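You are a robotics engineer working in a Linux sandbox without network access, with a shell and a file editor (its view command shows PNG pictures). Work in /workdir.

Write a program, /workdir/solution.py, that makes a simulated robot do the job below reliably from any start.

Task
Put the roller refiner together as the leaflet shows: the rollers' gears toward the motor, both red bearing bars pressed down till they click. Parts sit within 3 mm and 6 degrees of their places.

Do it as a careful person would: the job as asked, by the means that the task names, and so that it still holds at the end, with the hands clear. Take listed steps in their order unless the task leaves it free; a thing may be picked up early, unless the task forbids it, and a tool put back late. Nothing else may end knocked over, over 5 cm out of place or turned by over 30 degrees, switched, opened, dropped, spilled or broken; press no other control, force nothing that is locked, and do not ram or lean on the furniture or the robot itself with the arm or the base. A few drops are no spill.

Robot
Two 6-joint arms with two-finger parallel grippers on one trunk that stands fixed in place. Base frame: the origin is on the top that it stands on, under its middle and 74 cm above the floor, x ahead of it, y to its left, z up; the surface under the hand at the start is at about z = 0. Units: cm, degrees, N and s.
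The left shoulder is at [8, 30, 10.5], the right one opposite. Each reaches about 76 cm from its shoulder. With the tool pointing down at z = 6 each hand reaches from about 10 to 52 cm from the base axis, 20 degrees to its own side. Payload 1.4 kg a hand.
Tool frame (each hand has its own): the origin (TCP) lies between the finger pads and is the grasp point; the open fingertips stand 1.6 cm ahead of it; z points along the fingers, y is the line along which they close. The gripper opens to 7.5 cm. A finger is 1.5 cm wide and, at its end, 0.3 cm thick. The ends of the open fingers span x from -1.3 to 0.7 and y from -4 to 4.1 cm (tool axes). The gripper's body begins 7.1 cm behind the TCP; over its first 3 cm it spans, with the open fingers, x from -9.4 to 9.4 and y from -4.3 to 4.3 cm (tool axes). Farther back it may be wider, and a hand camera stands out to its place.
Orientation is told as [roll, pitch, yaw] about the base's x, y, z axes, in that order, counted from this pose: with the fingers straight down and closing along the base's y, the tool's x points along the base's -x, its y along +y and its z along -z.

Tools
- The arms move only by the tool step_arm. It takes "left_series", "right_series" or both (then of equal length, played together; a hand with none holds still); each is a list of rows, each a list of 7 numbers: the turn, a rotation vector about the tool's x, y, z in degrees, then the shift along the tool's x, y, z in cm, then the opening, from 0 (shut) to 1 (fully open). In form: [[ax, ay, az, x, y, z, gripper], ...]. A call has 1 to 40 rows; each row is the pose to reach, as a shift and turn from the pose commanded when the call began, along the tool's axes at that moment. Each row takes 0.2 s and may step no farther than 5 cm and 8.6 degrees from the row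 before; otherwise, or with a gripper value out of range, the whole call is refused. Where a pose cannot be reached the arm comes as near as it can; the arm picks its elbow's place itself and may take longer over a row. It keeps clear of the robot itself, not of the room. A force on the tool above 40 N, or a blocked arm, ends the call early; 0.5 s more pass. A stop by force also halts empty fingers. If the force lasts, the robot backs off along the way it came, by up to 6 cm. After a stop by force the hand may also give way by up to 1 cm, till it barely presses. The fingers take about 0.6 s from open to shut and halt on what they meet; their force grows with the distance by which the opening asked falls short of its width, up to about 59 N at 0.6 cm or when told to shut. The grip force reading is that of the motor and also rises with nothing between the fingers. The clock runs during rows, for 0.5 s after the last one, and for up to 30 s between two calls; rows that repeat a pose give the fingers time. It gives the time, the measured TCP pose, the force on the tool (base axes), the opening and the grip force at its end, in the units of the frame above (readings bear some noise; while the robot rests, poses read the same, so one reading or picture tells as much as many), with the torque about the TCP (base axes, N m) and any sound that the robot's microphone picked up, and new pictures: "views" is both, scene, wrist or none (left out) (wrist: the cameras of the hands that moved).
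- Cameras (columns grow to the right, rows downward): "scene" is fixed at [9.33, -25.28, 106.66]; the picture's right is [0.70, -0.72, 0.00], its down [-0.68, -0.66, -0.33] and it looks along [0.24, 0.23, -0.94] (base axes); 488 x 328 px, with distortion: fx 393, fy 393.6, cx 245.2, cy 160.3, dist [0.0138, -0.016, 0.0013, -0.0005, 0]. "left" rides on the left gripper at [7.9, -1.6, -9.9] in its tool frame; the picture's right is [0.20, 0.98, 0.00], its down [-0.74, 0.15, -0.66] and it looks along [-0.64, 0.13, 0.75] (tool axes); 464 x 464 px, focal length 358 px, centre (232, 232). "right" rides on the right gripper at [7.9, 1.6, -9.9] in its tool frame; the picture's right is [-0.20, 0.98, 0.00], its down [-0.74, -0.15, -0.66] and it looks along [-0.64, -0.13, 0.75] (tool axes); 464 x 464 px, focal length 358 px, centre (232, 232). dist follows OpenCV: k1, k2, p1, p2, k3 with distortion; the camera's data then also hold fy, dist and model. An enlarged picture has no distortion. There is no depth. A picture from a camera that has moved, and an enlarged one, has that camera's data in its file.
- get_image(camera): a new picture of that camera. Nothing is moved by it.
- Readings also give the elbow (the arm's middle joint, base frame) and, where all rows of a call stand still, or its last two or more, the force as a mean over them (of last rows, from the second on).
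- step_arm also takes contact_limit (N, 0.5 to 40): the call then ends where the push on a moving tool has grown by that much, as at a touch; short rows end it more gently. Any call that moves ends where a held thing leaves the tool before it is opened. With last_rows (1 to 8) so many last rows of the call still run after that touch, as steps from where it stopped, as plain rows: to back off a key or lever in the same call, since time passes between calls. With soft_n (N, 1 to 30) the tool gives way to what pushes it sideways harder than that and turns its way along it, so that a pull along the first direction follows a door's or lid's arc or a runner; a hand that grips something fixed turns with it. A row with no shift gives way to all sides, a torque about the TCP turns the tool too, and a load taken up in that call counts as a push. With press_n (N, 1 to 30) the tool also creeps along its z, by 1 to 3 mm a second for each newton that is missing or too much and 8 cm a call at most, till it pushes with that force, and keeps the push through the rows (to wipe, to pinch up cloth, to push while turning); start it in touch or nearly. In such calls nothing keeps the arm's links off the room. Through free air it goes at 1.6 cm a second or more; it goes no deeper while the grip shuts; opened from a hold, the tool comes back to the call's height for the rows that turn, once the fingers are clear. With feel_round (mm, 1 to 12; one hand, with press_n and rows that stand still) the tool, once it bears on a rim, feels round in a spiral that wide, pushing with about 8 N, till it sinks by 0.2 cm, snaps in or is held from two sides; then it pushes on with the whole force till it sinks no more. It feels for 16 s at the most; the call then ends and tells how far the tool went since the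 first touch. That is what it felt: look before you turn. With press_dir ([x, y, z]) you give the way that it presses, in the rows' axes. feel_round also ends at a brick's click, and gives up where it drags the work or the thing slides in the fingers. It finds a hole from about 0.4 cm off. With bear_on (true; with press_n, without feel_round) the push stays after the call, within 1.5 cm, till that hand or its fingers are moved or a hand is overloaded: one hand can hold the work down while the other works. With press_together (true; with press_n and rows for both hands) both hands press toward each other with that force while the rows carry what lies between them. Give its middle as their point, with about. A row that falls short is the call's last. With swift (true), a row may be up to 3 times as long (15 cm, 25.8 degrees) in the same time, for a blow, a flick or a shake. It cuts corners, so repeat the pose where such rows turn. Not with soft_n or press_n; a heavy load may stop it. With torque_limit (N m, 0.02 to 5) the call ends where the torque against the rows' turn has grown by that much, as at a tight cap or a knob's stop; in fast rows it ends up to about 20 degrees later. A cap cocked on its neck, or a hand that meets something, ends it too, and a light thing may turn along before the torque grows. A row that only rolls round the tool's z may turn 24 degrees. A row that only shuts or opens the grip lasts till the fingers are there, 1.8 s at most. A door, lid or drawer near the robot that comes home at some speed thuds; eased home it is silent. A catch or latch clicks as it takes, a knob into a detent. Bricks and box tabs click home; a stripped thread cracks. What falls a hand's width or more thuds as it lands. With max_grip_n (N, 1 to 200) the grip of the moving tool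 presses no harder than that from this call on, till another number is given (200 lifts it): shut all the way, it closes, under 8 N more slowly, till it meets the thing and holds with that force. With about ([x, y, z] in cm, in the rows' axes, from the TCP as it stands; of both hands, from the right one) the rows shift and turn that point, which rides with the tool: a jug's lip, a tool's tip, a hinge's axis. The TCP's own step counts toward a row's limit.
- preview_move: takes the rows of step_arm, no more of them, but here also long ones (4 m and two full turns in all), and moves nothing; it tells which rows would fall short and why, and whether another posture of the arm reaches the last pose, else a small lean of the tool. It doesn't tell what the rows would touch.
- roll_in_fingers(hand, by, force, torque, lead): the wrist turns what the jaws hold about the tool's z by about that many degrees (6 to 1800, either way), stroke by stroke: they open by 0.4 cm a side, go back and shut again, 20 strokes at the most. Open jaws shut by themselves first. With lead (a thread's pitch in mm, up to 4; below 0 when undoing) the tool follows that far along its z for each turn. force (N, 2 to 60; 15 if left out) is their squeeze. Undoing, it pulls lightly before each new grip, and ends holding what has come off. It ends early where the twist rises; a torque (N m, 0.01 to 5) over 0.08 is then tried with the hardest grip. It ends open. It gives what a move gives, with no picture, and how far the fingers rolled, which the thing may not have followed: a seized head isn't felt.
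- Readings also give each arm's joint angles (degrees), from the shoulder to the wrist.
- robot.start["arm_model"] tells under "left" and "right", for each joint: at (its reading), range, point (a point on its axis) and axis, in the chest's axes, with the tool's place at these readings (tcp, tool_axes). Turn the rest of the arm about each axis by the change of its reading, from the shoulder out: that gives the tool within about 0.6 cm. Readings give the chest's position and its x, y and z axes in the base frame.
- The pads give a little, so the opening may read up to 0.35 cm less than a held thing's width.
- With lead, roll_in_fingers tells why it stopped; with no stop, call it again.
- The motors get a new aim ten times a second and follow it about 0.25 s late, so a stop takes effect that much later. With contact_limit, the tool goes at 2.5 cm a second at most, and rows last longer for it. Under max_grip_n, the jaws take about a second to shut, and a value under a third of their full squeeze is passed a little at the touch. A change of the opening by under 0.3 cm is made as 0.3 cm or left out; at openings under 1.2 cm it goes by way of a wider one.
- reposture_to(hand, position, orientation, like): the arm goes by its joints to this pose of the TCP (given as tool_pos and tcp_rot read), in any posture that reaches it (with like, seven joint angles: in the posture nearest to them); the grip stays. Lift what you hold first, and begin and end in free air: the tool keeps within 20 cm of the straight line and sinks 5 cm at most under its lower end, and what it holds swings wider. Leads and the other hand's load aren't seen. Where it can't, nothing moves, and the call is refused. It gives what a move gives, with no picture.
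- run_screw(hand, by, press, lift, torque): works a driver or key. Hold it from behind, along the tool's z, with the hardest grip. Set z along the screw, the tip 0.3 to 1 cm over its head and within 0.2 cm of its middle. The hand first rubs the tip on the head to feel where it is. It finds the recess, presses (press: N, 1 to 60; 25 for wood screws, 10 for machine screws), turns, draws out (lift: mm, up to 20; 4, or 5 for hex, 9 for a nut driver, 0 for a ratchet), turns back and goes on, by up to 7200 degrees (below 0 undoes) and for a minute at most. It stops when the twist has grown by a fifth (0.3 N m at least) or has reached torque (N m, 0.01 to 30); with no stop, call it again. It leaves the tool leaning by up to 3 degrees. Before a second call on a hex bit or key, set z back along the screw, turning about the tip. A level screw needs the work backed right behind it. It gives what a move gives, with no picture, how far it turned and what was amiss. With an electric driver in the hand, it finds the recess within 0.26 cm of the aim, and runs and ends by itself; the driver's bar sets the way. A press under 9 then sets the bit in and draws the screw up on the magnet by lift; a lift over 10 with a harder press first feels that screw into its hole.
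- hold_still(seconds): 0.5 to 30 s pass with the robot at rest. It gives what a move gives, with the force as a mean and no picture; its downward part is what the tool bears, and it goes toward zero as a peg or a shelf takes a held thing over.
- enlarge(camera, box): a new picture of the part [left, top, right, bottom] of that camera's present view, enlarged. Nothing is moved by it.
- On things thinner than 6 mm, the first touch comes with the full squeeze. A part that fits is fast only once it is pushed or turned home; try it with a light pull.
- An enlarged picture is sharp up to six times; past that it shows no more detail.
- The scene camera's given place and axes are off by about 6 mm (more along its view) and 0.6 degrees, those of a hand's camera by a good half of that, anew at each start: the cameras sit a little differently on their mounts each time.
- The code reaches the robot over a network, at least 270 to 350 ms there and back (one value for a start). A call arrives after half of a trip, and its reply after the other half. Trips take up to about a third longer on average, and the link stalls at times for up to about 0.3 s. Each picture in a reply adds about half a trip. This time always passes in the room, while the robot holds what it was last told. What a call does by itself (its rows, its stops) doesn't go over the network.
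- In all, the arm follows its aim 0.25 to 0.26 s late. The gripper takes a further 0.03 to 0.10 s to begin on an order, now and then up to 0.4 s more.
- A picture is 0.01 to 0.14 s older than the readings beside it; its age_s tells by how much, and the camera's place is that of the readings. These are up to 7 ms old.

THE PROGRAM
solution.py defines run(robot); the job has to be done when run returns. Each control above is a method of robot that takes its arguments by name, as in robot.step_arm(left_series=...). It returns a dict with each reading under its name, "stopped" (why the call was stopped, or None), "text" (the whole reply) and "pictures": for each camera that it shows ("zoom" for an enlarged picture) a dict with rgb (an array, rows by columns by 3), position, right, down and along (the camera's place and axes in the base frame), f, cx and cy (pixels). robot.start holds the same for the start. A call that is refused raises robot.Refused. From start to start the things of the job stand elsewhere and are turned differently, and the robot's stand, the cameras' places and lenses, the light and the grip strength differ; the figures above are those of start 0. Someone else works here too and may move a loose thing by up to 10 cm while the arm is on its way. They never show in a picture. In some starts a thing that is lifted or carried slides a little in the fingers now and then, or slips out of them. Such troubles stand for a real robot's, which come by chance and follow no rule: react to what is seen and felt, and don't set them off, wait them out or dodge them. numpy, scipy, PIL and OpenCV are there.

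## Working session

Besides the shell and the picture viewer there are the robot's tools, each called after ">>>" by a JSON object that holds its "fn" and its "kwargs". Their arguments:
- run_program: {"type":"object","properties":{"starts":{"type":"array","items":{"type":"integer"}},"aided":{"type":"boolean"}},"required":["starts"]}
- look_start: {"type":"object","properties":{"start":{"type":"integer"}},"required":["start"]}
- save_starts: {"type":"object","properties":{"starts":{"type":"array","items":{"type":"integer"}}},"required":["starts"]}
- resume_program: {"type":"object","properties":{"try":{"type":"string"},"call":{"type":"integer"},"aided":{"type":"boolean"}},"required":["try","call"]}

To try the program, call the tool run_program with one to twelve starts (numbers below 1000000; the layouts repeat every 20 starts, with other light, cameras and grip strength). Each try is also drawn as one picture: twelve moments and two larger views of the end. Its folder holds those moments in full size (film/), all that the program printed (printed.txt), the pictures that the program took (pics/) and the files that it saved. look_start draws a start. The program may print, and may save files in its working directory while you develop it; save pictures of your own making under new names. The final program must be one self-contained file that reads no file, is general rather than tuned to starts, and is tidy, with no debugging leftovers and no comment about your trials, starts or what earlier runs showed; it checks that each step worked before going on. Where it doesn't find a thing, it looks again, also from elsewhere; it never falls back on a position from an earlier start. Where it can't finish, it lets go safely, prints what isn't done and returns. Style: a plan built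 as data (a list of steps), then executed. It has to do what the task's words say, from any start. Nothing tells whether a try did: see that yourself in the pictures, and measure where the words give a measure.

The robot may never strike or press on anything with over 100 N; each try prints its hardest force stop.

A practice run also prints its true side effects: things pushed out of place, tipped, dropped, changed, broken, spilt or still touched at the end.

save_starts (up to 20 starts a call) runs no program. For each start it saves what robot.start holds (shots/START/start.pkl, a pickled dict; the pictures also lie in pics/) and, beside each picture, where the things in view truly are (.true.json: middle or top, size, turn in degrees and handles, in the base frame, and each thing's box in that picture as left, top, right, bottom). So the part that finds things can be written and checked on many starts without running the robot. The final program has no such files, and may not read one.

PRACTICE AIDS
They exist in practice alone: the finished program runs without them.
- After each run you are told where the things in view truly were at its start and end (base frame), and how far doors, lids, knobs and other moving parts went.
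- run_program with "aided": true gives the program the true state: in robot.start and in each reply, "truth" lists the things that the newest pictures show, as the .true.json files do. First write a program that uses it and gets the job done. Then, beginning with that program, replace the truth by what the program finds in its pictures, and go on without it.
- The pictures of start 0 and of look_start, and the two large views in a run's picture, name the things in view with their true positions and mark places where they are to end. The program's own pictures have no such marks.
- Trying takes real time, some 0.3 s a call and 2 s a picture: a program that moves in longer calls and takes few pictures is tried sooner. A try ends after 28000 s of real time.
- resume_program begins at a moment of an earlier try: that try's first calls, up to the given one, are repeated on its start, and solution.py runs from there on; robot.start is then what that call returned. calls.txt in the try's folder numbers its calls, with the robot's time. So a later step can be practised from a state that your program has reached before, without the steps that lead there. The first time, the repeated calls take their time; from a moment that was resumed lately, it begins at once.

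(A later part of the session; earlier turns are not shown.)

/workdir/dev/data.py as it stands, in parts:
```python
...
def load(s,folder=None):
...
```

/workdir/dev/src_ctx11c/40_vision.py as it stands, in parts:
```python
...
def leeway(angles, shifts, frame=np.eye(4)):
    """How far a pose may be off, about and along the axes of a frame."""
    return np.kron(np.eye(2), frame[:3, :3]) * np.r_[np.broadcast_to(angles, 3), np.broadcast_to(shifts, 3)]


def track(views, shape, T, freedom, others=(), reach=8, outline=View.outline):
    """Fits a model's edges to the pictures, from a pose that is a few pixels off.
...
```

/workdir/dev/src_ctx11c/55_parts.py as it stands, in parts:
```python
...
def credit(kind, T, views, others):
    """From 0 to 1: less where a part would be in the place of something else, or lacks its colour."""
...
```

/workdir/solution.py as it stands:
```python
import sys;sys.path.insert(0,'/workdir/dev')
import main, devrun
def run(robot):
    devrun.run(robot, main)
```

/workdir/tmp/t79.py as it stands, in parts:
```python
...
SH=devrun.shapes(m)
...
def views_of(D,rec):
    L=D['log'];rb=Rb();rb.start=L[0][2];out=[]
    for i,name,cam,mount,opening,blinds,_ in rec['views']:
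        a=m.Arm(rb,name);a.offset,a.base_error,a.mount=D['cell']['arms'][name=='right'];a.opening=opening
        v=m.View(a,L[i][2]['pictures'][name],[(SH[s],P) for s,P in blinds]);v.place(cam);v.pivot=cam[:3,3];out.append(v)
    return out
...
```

>>> {"fn": "run_program", "kwargs": {"starts": [315,395,415,335,355,375,414,411], "aided": true}}

```text
start 315: the program ran to its end; ended at 1278 s after 616 calls; force stops 0; side effects: none; picture: runs/035_start315/film.png
truly, at the start (base frame, cm): drip pan middle [20.3, 23.0, 1.7], turned -90.0 degrees; refiner roller middle [32.6, 16.0, 4.0], turned -90.0 degrees; refiner roller middle [32.6, 23.0, 4.0], turned -90.0 degrees; refiner roller middle [32.6, 30.0, 4.0], turned -90.0 degrees; feed hopper middle [28.4, -19.2, 3.0], turned -104.0 degrees; take-off chute middle [33.5, -33.8, 3.6], turned -90.0 degrees; bearing bar middle [24.4, -35.7, 1.5], turned 62.0 degrees; bearing bar middle [4.4, -13.8, 0.6], turned -32.0 degrees; refiner leaflet middle [56.5, -7.3, 13.3], turned -97.0 degrees; roller refiner middle [28.1, -2.1, 6.2], turned -90.0 degrees; roller kit board middle [27.5, -2.5, 2.2], turned -90.0 degrees
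truly, at the end (base frame, cm): drip pan middle [24.9, -1.4, 3.1], turned -90.0 degrees; refiner roller middle [25.0, -5.6, 6.5], turned -90.0 degrees; refiner roller middle [25.3, 2.6, 6.5], turned -90.0 degrees; refiner roller middle [25.2, -1.6, 6.5], turned -90.0 degrees; feed hopper middle [25.0, 0.6, 10.8], turned -90.0 degrees; take-off chute middle [25.0, -10.9, 6.2], turned -90.0 degrees; bearing bar middle [29.4, -1.5, 8.6], turned 90.0 degrees; bearing bar middle [20.6, -1.5, 8.6], turned 90.0 degrees
Step: look over the table
Step: set the pan between the walls
Step: lay a roller into the slots on the chute's side
Step: lay a roller into the middle slots
Step: lay a roller into the last slots
Step: set a bar on the motor's wall
Step: press that bar till it clicks
Step: set a bar on the front wall
  setback: the right arm was stopped: out of reach
Step: press that bar till it clicks
Step: set the hopper on the tall pins
Step: set the chute on the low pins
Step: take the hands away
The refiner is put together.
calls 617 pics 160 real 1391 cpu 217

start 395: the program ran to its end; ended at 1419 s after 683 calls; force stops 0; side effects: none; picture: runs/035_start395/film.png
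truly, at the start (base frame, cm): drip pan middle [20.3, 23.0, 1.7], turned -90.0 degrees; refiner roller middle [32.6, 16.0, 4.0], turned -90.0 degrees; refiner roller middle [32.6, 23.0, 4.0], turned -90.0 degrees; refiner roller middle [32.6, 30.0, 4.0], turned -90.0 degrees; feed hopper middle [28.4, -19.2, 3.0], turned -104.0 degrees; take-off chute middle [33.5, -33.8, 3.6], turned -90.0 degrees; bearing bar middle [24.4, -35.7, 1.5], turned 62.0 degrees; bearing bar middle [4.4, -13.8, 0.6], turned -32.0 degrees; refiner leaflet middle [56.5, -7.3, 13.3], turned -97.0 degrees; roller refiner middle [28.1, -2.1, 6.2], turned -90.0 degrees; roller kit board middle [27.5, -2.5, 2.2], turned -90.0 degrees
truly, at the end (base frame, cm): drip pan middle [25.1, -1.4, 3.1], turned -90.0 degrees; refiner roller middle [25.2, -5.5, 6.5], turned -90.0 degrees; refiner roller middle [25.2, -1.4, 6.5], turned -90.0 degrees; refiner roller middle [25.3, 2.6, 6.5], turned -90.0 degrees; feed hopper middle [25.1, 0.5, 10.8], turned -90.0 degrees; take-off chute middle [25.0, -10.9, 6.2], turned -90.0 degrees; bearing bar middle [29.4, -1.5, 8.6], turned 90.0 degrees; bearing bar middle [20.6, -1.5, 8.6], turned 90.0 degrees
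Step: look over the table
Step: set the pan between the walls
  setback: the right arm was stopped: stopped in row 10 (right hand): the held thing left the tool; the commanded pose is now the measured one
Step: lay a roller into the slots on the chute's side
Step: lay a roller into the middle slots
Step: lay a roller into the last slots
Step: set a bar on the motor's wall
Step: press that bar till it clicks
Step: set a bar on the front wall
  setback: the right arm was stopped: out of reach
Step: press that bar till it clicks
Step: set the hopper on the tall pins
Step: set the chute on the low pins
Step: take the hands away
The refiner is put together.
calls 684 pics 174 real 1637 cpu 235

start 415: the program ran to its end; ended at 1450 s after 714 calls; force stops 0; side effects: none; picture: runs/035_start415/film.png
truly, at the start (base frame, cm): drip pan middle [20.3, 23.0, 1.7], turned -90.0 degrees; refiner roller middle [32.6, 16.0, 4.0], turned -90.0 degrees; refiner roller middle [32.6, 23.0, 4.0], turned -90.0 degrees; refiner roller middle [32.6, 30.0, 4.0], turned -90.0 degrees; feed hopper middle [28.4, -19.2, 3.0], turned -104.0 degrees; take-off chute middle [33.5, -33.8, 3.6], turned -90.0 degrees; bearing bar middle [24.4, -35.7, 1.5], turned 62.0 degrees; bearing bar middle [4.4, -13.8, 0.6], turned -32.0 degrees; refiner leaflet middle [56.5, -7.3, 13.3], turned -97.0 degrees; roller refiner middle [28.1, -2.1, 6.2], turned -90.0 degrees; roller kit board middle [27.5, -2.5, 2.2], turned -90.0 degrees
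truly, at the end (base frame, cm): drip pan middle [25.1, -1.4, 3.1], turned -90.0 degrees; refiner roller middle [25.0, -1.5, 6.5], turned -90.0 degrees; refiner roller middle [25.3, 2.6, 6.5], turned -90.0 degrees; refiner roller middle [25.2, -5.6, 6.5], turned -90.0 degrees; feed hopper middle [25.0, 0.5, 10.8], turned -90.0 degrees; take-off chute middle [25.0, -10.9, 6.2], turned -90.0 degrees; bearing bar middle [29.4, -1.5, 8.6], turned 90.0 degrees; bearing bar middle [20.6, -1.5, 8.6], turned 90.0 degrees
Step: look over the table
Step: set the pan between the walls
Step: lay a roller into the slots on the chute's side
Step: lay a roller into the middle slots
Step: lay a roller into the last slots
Step: set a bar on the motor's wall
Step: press that bar till it clicks
Step: set a bar on the front wall
  setback: the right arm was stopped: out of reach
Step: press that bar till it clicks
Step: set the hopper on the tall pins
Step: set the chute on the low pins
Step: take the hands away
The refiner is put together.
calls 715 pics 178 real 1611 cpu 200

start 335: the program ran to its end; ended at 1254 s after 621 calls; force stops 0; side effects: none; picture: runs/035_start335/film.png
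truly, at the start (base frame, cm): drip pan middle [20.3, 23.0, 1.7], turned -90.0 degrees; refiner roller middle [32.6, 16.0, 4.0], turned -90.0 degrees; refiner roller middle [32.6, 23.0, 4.0], turned -90.0 degrees; refiner roller middle [32.6, 30.0, 4.0], turned -90.0 degrees; feed hopper middle [28.4, -19.2, 3.0], turned -104.0 degrees; take-off chute middle [33.5, -33.8, 3.6], turned -90.0 degrees; bearing bar middle [24.4, -35.7, 1.5], turned 62.0 degrees; bearing bar middle [4.4, -13.8, 0.6], turned -32.0 degrees; refiner leaflet middle [56.5, -7.3, 13.3], turned -97.0 degrees; roller refiner middle [28.1, -2.1, 6.2], turned -90.0 degrees; roller kit board middle [27.5, -2.5, 2.2], turned -90.0 degrees
truly, at the end (base frame, cm): drip pan middle [25.1, -1.4, 3.1], turned -90.0 degrees; refiner roller middle [25.2, 2.6, 6.5], turned -90.0 degrees; refiner roller middle [25.1, -1.4, 6.5], turned -90.0 degrees; refiner roller middle [25.2, -5.5, 6.5], turned -90.0 degrees; feed hopper middle [25.0, 0.6, 10.8], turned -90.0 degrees; take-off chute middle [25.0, -10.9, 6.2], turned -90.0 degrees; bearing bar middle [29.4, -1.5, 8.6], turned 90.0 degrees; bearing bar middle [20.6, -1.5, 8.6], turned 90.0 degrees
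Step: look over the table
Step: set the pan between the walls
  setback: the pan lies a little differently
Step: lay a roller into the slots on the chute's side
Step: lay a roller into the middle slots
Step: lay a roller into the last slots
Step: set a bar on the motor's wall
Step: press that bar till it clicks
Step: set a bar on the front wall
  setback: the right arm was stopped: out of reach
Step: press that bar till it clicks
Step: set the hopper on the tall pins
Step: set the chute on the low pins
Step: take the hands away
The refiner is put together.
calls 622 pics 164 real 1383 cpu 232

start 355: the program ran to its end; ended at 1343 s after 641 calls; force stops 0; side effects: none; picture: runs/035_start355/film.png
truly, at the start (base frame, cm): drip pan middle [20.3, 23.0, 1.7], turned -90.0 degrees; refiner roller middle [32.6, 16.0, 4.0], turned -90.0 degrees; refiner roller middle [32.6, 23.0, 4.0], turned -90.0 degrees; refiner roller middle [32.6, 30.0, 4.0], turned -90.0 degrees; feed hopper middle [28.4, -19.2, 3.0], turned -104.0 degrees; take-off chute middle [33.5, -33.8, 3.6], turned -90.0 degrees; bearing bar middle [24.4, -35.7, 1.5], turned 62.0 degrees; bearing bar middle [4.4, -13.8, 0.6], turned -32.0 degrees; refiner leaflet middle [56.5, -7.3, 13.3], turned -97.0 degrees; roller refiner middle [28.1, -2.1, 6.2], turned -90.0 degrees; roller kit board middle [27.5, -2.5, 2.2], turned -90.0 degrees
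truly, at the end (base frame, cm): drip pan middle [25.2, -1.4, 3.1], turned -90.0 degrees; refiner roller middle [25.2, -5.6, 6.5], turned -90.0 degrees; refiner roller middle [25.2, 2.6, 6.5], turned -90.0 degrees; refiner roller middle [25.2, -1.6, 6.5], turned -90.0 degrees; feed hopper middle [25.1, 0.6, 10.8], turned -90.0 degrees; take-off chute middle [25.0, -10.9, 6.2], turned -90.0 degrees; bearing bar middle [29.4, -1.5, 8.6], turned 90.0 degrees; bearing bar middle [20.6, -1.5, 8.6], turned -90.0 degrees
Step: look over the table
Step: set the pan between the walls
Step: lay a roller into the slots on the chute's side
Step: lay a roller into the middle slots
Step: lay a roller into the last slots
Step: set a bar on the motor's wall
Step: press that bar till it clicks
Step: set a bar on the front wall
Step: press that bar till it clicks
Step: set the hopper on the tall pins
Step: set the chute on the low pins
Step: take the hands away
The refiner is put together.
calls 642 pics 154 real 1559 cpu 219

start 375: the program ran to its end; ended at 1557 s after 729 calls; force stops 0; side effects: none; picture: runs/035_start375/film.png
truly, at the start (base frame, cm): drip pan middle [20.3, 23.0, 1.7], turned -90.0 degrees; refiner roller middle [32.6, 16.0, 4.0], turned -90.0 degrees; refiner roller middle [32.6, 23.0, 4.0], turned -90.0 degrees; refiner roller middle [32.6, 30.0, 4.0], turned -90.0 degrees; feed hopper middle [28.4, -19.2, 3.0], turned -104.0 degrees; take-off chute middle [33.5, -33.8, 3.6], turned -90.0 degrees; bearing bar middle [24.4, -35.7, 1.5], turned 62.0 degrees; bearing bar middle [4.4, -13.8, 0.6], turned -32.0 degrees; refiner leaflet middle [56.5, -7.3, 13.3], turned -97.0 degrees; roller refiner middle [28.1, -2.1,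 6.2], turned -90.0 degrees; roller kit board middle [27.5, -2.5, 2.2], turned -90.0 degrees
truly, at the end (base frame, cm): refiner roller middle [25.2, -5.6, 6.5], turned -90.0 degrees; take-off chute middle [25.0, -10.9, 6.2], turned -90.0 degrees; bearing bar middle [29.4, -1.5, 8.6], turned 90.0 degrees; bearing bar middle [20.6, -1.5, 8.6], turned 90.0 degrees
Step: look over the table
Step: set the pan between the walls
Step: lay a roller into the slots on the chute's side
Step: lay a roller into the middle slots
Step: lay a roller into the last slots
Step: set a bar on the motor's wall
Step: press that bar till it clicks
Step: set a bar on the front wall
  setback: the right arm was stopped: out of reach
Step: press that bar till it clicks
Step: set the hopper on the tall pins
Step: set the chute on the low pins
  setback: there is no way to grip the chute
  setback: there is no way to grip the chute
  setback: there is no way to grip the chute
Step: take the hands away
The refiner is put together.
calls 730 pics 184 real 1800 cpu 319

start 414: the program ran to its end; ended at 1438 s after 696 calls; force stops 0; side effects: none; picture: runs/035_start414/film.png
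truly, at the start (base frame, cm): drip pan middle [15.2, -0.7, 0.8], turned -71.0 degrees; refiner roller middle [42.6, -4.0, 4.0], turned -90.0 degrees; refiner roller middle [42.6, 3.0, 4.0], turned -90.0 degrees; refiner roller middle [42.6, 10.0, 4.0], turned -90.0 degrees; feed hopper middle [43.0, -40.0, 3.0], turned -113.0 degrees; take-off chute middle [45.9, -61.0, 1.6], turned -33.0 degrees; bearing bar middle [32.5, -46.5, 2.4], turned -90.0 degrees; bearing bar middle [14.4, -43.9, 0.6], turned 112.0 degrees; roller kit board middle [37.5, -22.5, 2.2], turned -90.0 degrees; roller refiner middle [38.1, -22.1, 6.2], turned -90.0 degrees
truly, at the end (base frame, cm): drip pan middle [35.1, -21.5, 3.1], turned -90.0 degrees; refiner roller middle [35.1, -17.3, 6.5], turned -90.0 degrees; refiner roller middle [35.3, -25.5, 6.5], turned -90.0 degrees; refiner roller middle [35.1, -21.4, 6.5], turned -90.0 degrees; feed hopper middle [35.0, -19.4, 10.8], turned -90.0 degrees; take-off chute middle [35.1, -31.0, 6.2], turned -90.0 degrees; bearing bar middle [39.4, -21.5, 8.6], turned -90.0 degrees; bearing bar middle [30.6, -21.5, 8.6], turned -90.0 degrees; roller refiner middle [38.1, -22.1, 6.2], turned -90.0 degrees; roller kit board middle [37.5, -22.5, 2.2], turned -90.0 degrees
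Step: look over the table
Step: set the pan between the walls
  setback: the right arm was stopped: stopped in row 7 (right hand): the held thing left the tool; the commanded pose is now the measured one
Step: lay a roller into the slots on the chute's side
Step: lay a roller into the middle slots
Step: lay a roller into the last slots
Step: set a bar on the motor's wall
  setback: the fingers didn't close on the bar as they should
Step: press that bar till it clicks
Step: set a bar on the front wall
  setback: the right arm was stopped: stopped in row 11 (right hand): the held thing left the tool; the commanded pose is now the measured one
Step: press that bar till it clicks
Step: set the hopper on the tall pins
Step: set the chute on the low pins
Step: take the hands away
The refiner is put together.
calls 697 pics 166 real 1457 cpu 191

start 411: the program ran to its end; ended at 1299 s after 612 calls; force stops 0; side effects: none; picture: runs/035_start411/film.png
truly, at the start (base frame, cm): drip pan middle [19.8, 21.6, 1.4], turned 67.0 degrees; refiner roller middle [42.6, 16.0, 4.0], turned -90.0 degrees; refiner roller middle [42.6, 23.0, 4.0], turned -90.0 degrees; refiner roller middle [42.6, 30.0, 4.0], turned -90.0 degrees; feed hopper middle [40.6, -21.1, 3.0], turned 143.0 degrees; take-off chute middle [42.4, -41.6, 1.5], turned -72.0 degrees; bearing bar middle [31.9, -37.5, 1.5], turned 159.0 degrees; bearing bar middle [24.8, -24.0, 1.5], turned -95.0 degrees; roller refiner middle [38.1, -2.1, 6.2], turned -90.0 degrees; roller kit board middle [37.5, -2.5, 2.2], turned -90.0 degrees; refiner leaflet middle [65.7, -8.4, 13.3], turned -93.0 degrees
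truly, at the end (base frame, cm): drip pan middle [35.0, -1.5, 3.1], turned -90.0 degrees; refiner roller middle [35.3, -1.5, 6.5], turned -90.0 degrees; refiner roller middle [35.2, 2.5, 6.5], turned -90.0 degrees; refiner roller middle [35.2, -5.6, 6.5], turned -90.0 degrees; feed hopper middle [35.0, 0.6, 10.8], turned 90.0 degrees; take-off chute middle [35.0, -10.9, 6.2], turned -90.0 degrees; bearing bar middle [30.6, -1.5, 8.6], turned 90.0 degrees; bearing bar middle [39.4, -1.5, 8.6], turned 90.0 degrees
Step: look over the table
Step: set the pan between the walls
Step: lay a roller into the slots on the chute's side
Step: lay a roller into the middle slots
Step: lay a roller into the last slots
Step: set a bar on the motor's wall
Step: press that bar till it clicks
Step: set a bar on the front wall
Step: press that bar till it clicks
Step: set the hopper on the tall pins
Step: set the chute on the low pins
Step: take the hands away
The refiner is put together.
calls 613 pics 154 real 1314 cpu 183
```

```bash
cd /workdir && cp dev/solution_final1.py solution.py; grep -n "CHUTE\|chute\|plan_pick" runs/035_start375/trace.txt | cut -c1-170 | awk 'NR>0' | grep -v "gauge" | tail -42
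```

```text
480:[470] plan_pick 17.5 right g60 open 3.5 part [  4.55 -13.99   0.61] 2.5s
489:[484] plan_pick 16.7 right g375 open 3.5 part [  4.46 -13.51   0.85] 10.3s
563:[562] plan_pick 0.4 right g1 open 7.5 part [ 28.86 -19.14   0.76] 0.3s
608:[602] ## Step: set the chute on the low pins
609:[602] plan_pick none 0.8s
610:[602] ##   setback: there is no way to grip the chute
615:[617]    fit#234 recognise CHUTE score 0.32/0.17 worth 10.0 moved [-0.28 -0.05  1.17] [-160.1   -3.2   -0.7]
616:[617] spot chute [ 33.9  -34.02   3.14] 3.8s
617:[617] plan_pick none 0.7s
618:[617] ##   setback: there is no way to grip the chute
622:[630]    fit#235 recognise CHUTE score 0.36/0.26 worth 7.7 moved [-0.35  1.29  1.5 ] [   0.9   26.6 -176.7]
623:[630]    fit#236 recognise CHUTE score 0.36/0.26 worth 7.7 moved [-0.3   0.56  1.47] [19.9  1.7 -1.4]
624:[630]    fit#237 recognise CHUTE score 0.36/0.26 worth 7.7 moved [-0.55  0.25  2.36] [19.2 -4.4 -1.9]
625:[630]    fit#238 recognise CHUTE score 0.18/0.02 worth 1.3 moved [-1.84 -0.79  1.1 ] [-164.    -2.1   21.5]
626:[630]    fit#239 recognise CHUTE score 0.26/0.03 worth 2.1 moved [ 1.13 -1.59  1.41] [112.  114.   25.3]
627:[630]    fit#240 recognise CHUTE score 0.30/0.15 worth 7.4 moved [1.16 0.68 0.45] [-113.5 -114.1  -23.4]
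628:[630]    fit#241 recognise CHUTE score 0.21/0.03 worth 2.0 moved [-1.42 -3.54  1.65] [157.6  -7.   -8.8]
629:[630]    fit#242 recognise CHUTE score 0.36/0.32 worth 3.8 moved [ 0.06 -0.06  0.14] [  4.3   7.7 179.4]
630:[630]    fit#243 recognise CHUTE score 0.23/0.11 worth 3.4 moved [-0.2   0.55  0.47] [  5.2 -29.5   5.3]
633:[638]    fit#244 recognise CHUTE score 0.30/0.13 worth 9.6 moved [0.05 0.7  0.42] [  -3.3 -176.9  -27. ]
634:[638] spot chute [ 33.77 -34.1    2.95] 30.8s
635:[638] plan_pick none 0.7s
636:[638] ##   setback: there is no way to grip the chute
640:[651]    fit#245 recognise CHUTE score 0.38/0.27 worth 8.8 moved [-0.3   0.07  2.33] [ 15.5 -14.4  88. ]
641:[651]    fit#246 recognise CHUTE score 0.38/0.28 worth 9.9 moved [-0.01 -0.39  1.76] [17.9 -1.3 -1.5]
642:[651]    fit#247 recognise CHUTE score 0.15/0.03 worth 2.4 moved [ 0.2  -0.36  2.71] [ 25.  -15.   88.2]
643:[651]    fit#248 recognise CHUTE score 0.38/0.27 worth 8.8 moved [ 0.79 -0.06  0.1 ] [ -9.4 -30.5 175.5]
644:[651]    fit#249 recognise CHUTE score 0.16/0.10 worth 1.8 moved [ 1.81 -2.87  1.93] [-166.8  -25.6   -3.4]
645:[651]    fit#250 recognise CHUTE score 0.17/0.09 worth 2.0 moved [1.19 1.37 2.58] [-136.9   85.    22.6]
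646:[651]    fit#251 recognise CHUTE score 0.23/0.20 worth 2.7 moved [-0.5   5.2   3.11] [-126.3 -103.   -28.7]
647:[651]    fit#252 recognise CHUTE score 0.38/0.27 worth 8.9 moved [-0.1  -0.18  2.55] [ 21.9 -11.8  93.1]
648:[651]    fit#253 recognise CHUTE score 0.20/0.13 worth 1.8 moved [-0.29 -0.83 -0.46] [ 18.5   5.6 -17. ]
649:[651]    fit#254 recognise CHUTE score 0.14/0.07 worth 0.8 moved [-3.17 -0.91 -2.13] [ -98.5 -125.8  -38.5]
650:[651]    fit#255 recognise CHUTE score 0.16/0.07 worth 0.7 moved [-1.14  0.04  0.94] [ -4.5 175.   25.6]
653:[659]    fit#256 recognise CHUTE score 0.39/0.29 worth 10.1 moved [-0.57 -0.02  1.72] [ 13.8 -16.1  96.9]
654:[659] spot chute [ 33.7  -33.89   2.85] 37.1s
655:[659] plan_pick 2.3 right g102 open 2.6 part [ 33.7  -33.89   2.85] 1.2s
657:[662]    fit#257 sight_part CHUTE score 0.43/0.30 worth 11.6 moved [-0.33  0.37 -0.02] [0.4 0.3 0.5]
659:[665]    fit#258 sight_part CHUTE score 0.43/0.31 worth 16.8 moved [ 0.   -0.08 -0.  ] [ 0.2 -0.3 -0.2]
663:[670]    fit#259 refit CHUTE score 0.42/0.29 worth 11.3 moved [ 0.01 -0.07  0.06] [-0.  -0.2  0.1]
666:[672]    fit#260 refit CHUTE score 0.42/0.24 worth 11.4 moved [ 0.    0.01 -0.01] [ 0.1  0.  -0.1]
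716:[725] sits chute True 0.8s
```

View /workdir/runs/035_start375/film.png

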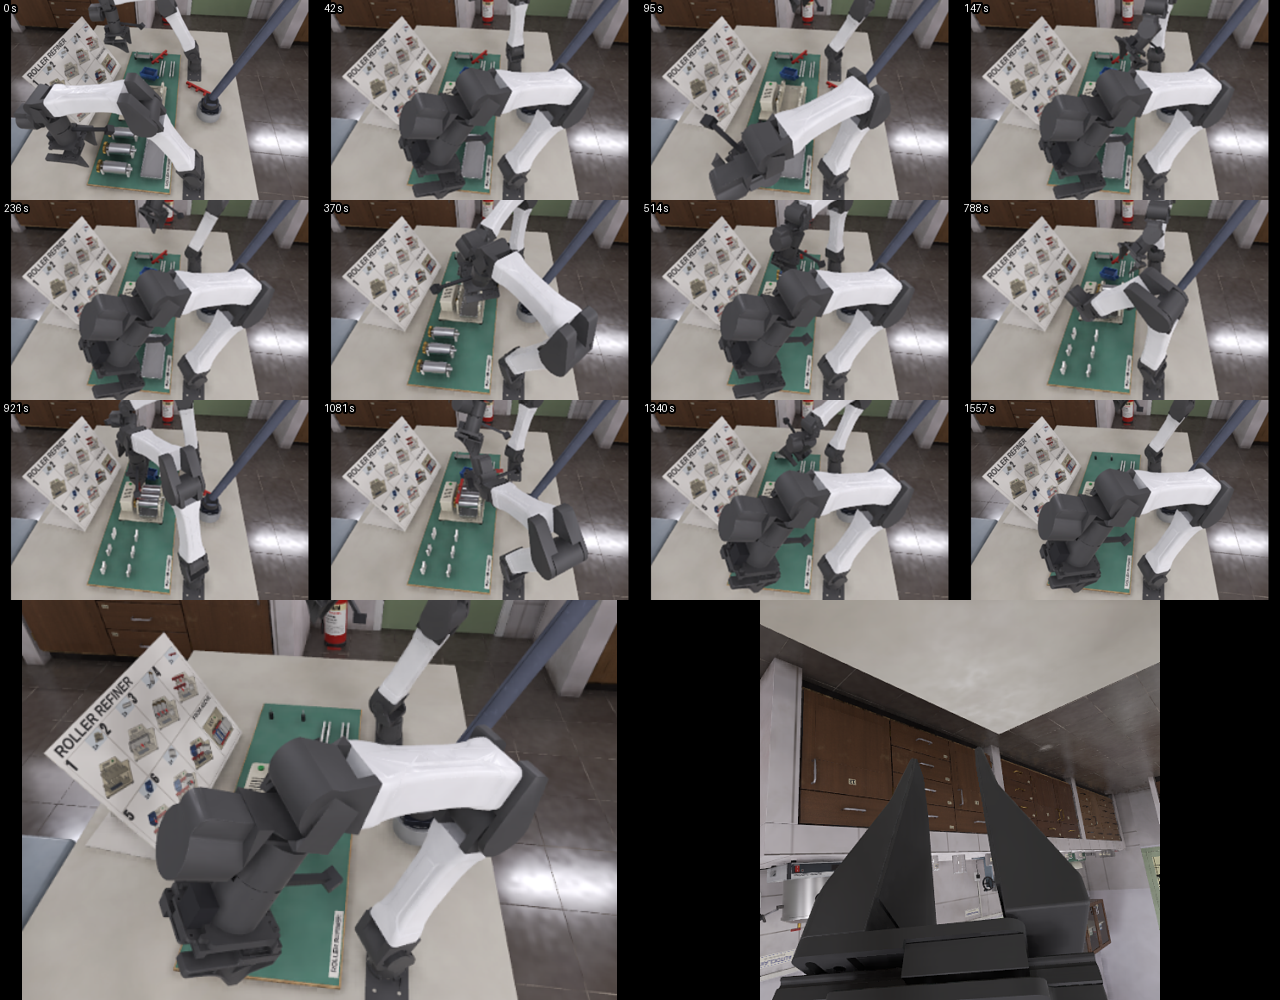

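```bash
cd /workdir && cat > tmp/t86.py <<'E'
import pickle,numpy as np,main as m
from t79 import *
np.set_printoptions(precision=2,suppress=True,linewidth=200)
D=pickle.load(open('runs/035_start375/log.pkl','rb'))
R=D['recs'];good=R[258]['pose']
for k,r in enumerate(R[:257]):
    if r['shape']=='CHUTE' and r['worth']>7:
        E=m.inv(r['pose'])@good;V=views_of(D,r);O=[(SH[s],P) for s,P in r['others']]
        g=m.track(V,m.CHUTE.shape,good,m.leeway(4,0.6),O);g.credit=m.credit(m.CHUTE,g.pose,V,O)
        print(k,round(r['worth'],1),'true pose worth',round(g.worth,1),'credit',round(g.credit,2),[v[0] for v in r['views']],'x',E[:3,0],'z',E[:3,2],'p',E[:3,3],'up',r['pose'][2,:3])
E
./py tmp/t86.py; ./py dev/show.py 035_start375 234,244,256 1 3 2>&1 | tail -3; cat dev/show.py
```

```text
38 9.8 true pose worth 9.6 credit 0.8 [9, 12, 107, 27] x [ 1.    0.   -0.03] z [0.03 0.   1.  ] p [-0.26 -0.42  0.08] up [0.04 0.   1.  ]
39 7.3 true pose worth 6.7 credit 0.72 [12, 9, 27, 43] x [ 0.97  0.01 -0.23] z [0.23 0.01 0.97] p [-0.18 -0.31  0.69] up [0.24 0.   0.97]
48 9.0 true pose worth 8.9 credit 0.59 [119, 114, 9, 12] x [-1.   -0.    0.02] z [-0.02  0.03 -1.  ] p [ 0.54 -0.41  0.34] up [-0.03  0.03 -1.  ]
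234 10.0 true pose worth 6.5 credit 0.54 [617, 614, 611] x [-1.   -0.    0.01] z [-0.01 -0.   -1.  ] p [ 0.44 -0.53  0.31] up [-0.02 -0.01 -1.  ]
235 7.7 true pose worth 8.0 credit 0.7 [627, 624, 630] x [ 1.   -0.   -0.02] z [0.02 0.   1.  ] p [ 0.06 -0.52  0.09] up [ 0.03 -0.    1.  ]
236 7.7 true pose worth 8.0 credit 0.7 [627, 624, 630] x [ 1.   -0.   -0.02] z [0.02 0.   1.  ] p [ 0.06 -0.52  0.09] up [ 0.03 -0.    1.  ]
237 7.7 true pose worth 8.0 credit 0.7 [624, 627, 630] x [ 1.   -0.   -0.02] z [0.02 0.   1.  ] p [ 0.06 -0.52  0.1 ] up [ 0.03 -0.    1.  ]
240 7.4 true pose worth 8.0 credit 0.7 [624, 630, 627] x [-1.    0.    0.03] z [-0.03 -0.01 -1.  ] p [ 0.43 -0.41  0.11] up [-0.04 -0.01 -1.  ]
244 9.6 true pose worth 8.7 credit 0.63 [638, 633, 627, 624] x [-1.    0.    0.03] z [-0.03 -0.01 -1.  ] p [ 0.52 -0.4   0.12] up [-0.03 -0.02 -1.  ]
245 8.8 true pose worth 8.7 credit 0.63 [645, 648, 651] x [ 1.    0.01 -0.02] z [0.02 0.   1.  ] p [-0.29 -0.31  0.1 ] up [0.03 0.   1.  ]
246 9.9 true pose worth 8.7 credit 0.63 [645, 648, 651] x [ 1.    0.01 -0.04] z [0.04 0.01 1.  ] p [-0.27 -0.36  0.22] up [0.05 0.01 1.  ]
248 8.8 true pose worth 8.7 credit 0.63 [651, 645, 648] x [ 1.    0.01 -0.02] z [0.02 0.   1.  ] p [-0.29 -0.31  0.09] up [0.03 0.   1.  ]
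252 8.9 true pose worth 8.7 credit 0.63 [645, 651, 648] x [ 1.    0.01 -0.02] z [0.02 0.   1.  ] p [-0.28 -0.31  0.1 ] up [0.03 0.   1.  ]
256 10.1 true pose worth 9.9 credit 0.57 [659, 654, 645, 648] x [ 1.    0.   -0.01] z [0.01 0.   1.  ] p [-0.3  -0.33 -0.02] up [ 0.02 -0.    1.  ]
"""show.py RUN [ids or a:b] [scale] [cols]: overlays of recorded fits -> tmp/m0.png"""
from data import *
import devrun,glob
def loadrun(run):
    f=glob.glob(f'/workdir/runs/{run}')[0] if 'start' in run else glob.glob(f'/workdir/runs/{run}_*')[0]
    r=wrap.Replay(f);c=m.Cell(r);S=devrun.shapes(m);d=r.data['cell']
    c.refiner=d['refiner'];c.leaflet=(S[d['leaflet'][0]],d['leaflet'][1])
    for a,x in zip(c.arms,d['arms']):a.offset,a.base_error,a.mount=x
    return r,c,S
def mkview(r,c,index,name=None,camera=None,mount=None,opening=None,blinds=(),slip=1.5):
    name=r.log[index][1]['camera'];a=c.arms[name=='right']
    if opening is None:opening=next(x[2][name+'_opening'] for x in r.log[index::-1] if isinstance(x[2],dict) and name+'_opening' in x[2])
    a.opening=opening;v=m.View(a,r.log[index][2]['pictures'][name]);v.index=index;v.slip=slip;v.blinds=[(devrun.shapes(m)[n],P) for n,P in blinds]
    if camera is not None:v.place(camera)
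    return v
def getrec(r,c,S,i):
    x=r.data['recs'][i];return [mkview(r,c,*v) for v in x['views']],S[x['shape']],x['guess'],x['pose'],[(S[n],P) for n,P in x['others']],x
if __name__=='__main__':
    r,c,S=loadrun(sys.argv[1]);ids=[]
    for t in sys.argv[2].split(','):
        ids+=list(range(*map(int,t.split(':')))) if ':' in t else [int(t)]
    sc=float(sys.argv[3]) if len(sys.argv)>3 else 1.2;ims=[];by={}
    for i in ids:
        if i>=len(r.data['recs']):break
        V,sh,G,P,O,x=getrec(r,c,S,i)
        for v in V[:2]:by.setdefault(v.index,[]).append((v,sh,P,O,i,x))
    for k,L in by.items():
        v=L[0][0];im=cv2.resize(v.rgb,None,fx=sc,fy=sc,interpolation=cv2.INTER_CUBIC)
        for j,(v,sh,P,O,i,x) in enumerate(L):
            col=[(255,255,0),(0,255,255),(255,0,255)][j%3]
            for p in (v.outline(sh,P,O,1200).pixels+.5)*sc-.5:cv2.circle(im,tuple((p*16).round().astype(int)),8,col,-1,cv2.LINE_AA,4)
            cv2.putText(im,f"#{i} [{k}] {x['shape']} {x['score']:.2f}",(4,int(440*sc)-18*j),0,.5,col,1,cv2.LINE_AA)
        ims.append(Image.fromarray(im))
    sheet(ims,int(sys.argv[4]) if len(sys.argv)>4 else min(3,len(ims)))
```

```bash
cd /workdir && ls dev/src && wc -l dev/src/* && ls runs | tail -12
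```

```text
10_geometry.py
20_models.py
30_arm.py
40_vision.py
50_calibration.py
55_parts.py
60_cell.py
65_survey.py
70_planner.py
80_skills.py
90_plan.py
   230 dev/src/10_geometry.py
   142 dev/src/20_models.py
   238 dev/src/30_arm.py
   311 dev/src/40_vision.py
    78 dev/src/50_calibration.py
   167 dev/src/55_parts.py
   296 dev/src/60_cell.py
   189 dev/src/65_survey.py
   188 dev/src/70_planner.py
   292 dev/src/80_skills.py
    51 dev/src/90_plan.py
  2182 total
034_start411
034_start414
034_start415
034_start417
035_start315
035_start335
035_start355
035_start375
035_start395
035_start411
035_start414
035_start415
```

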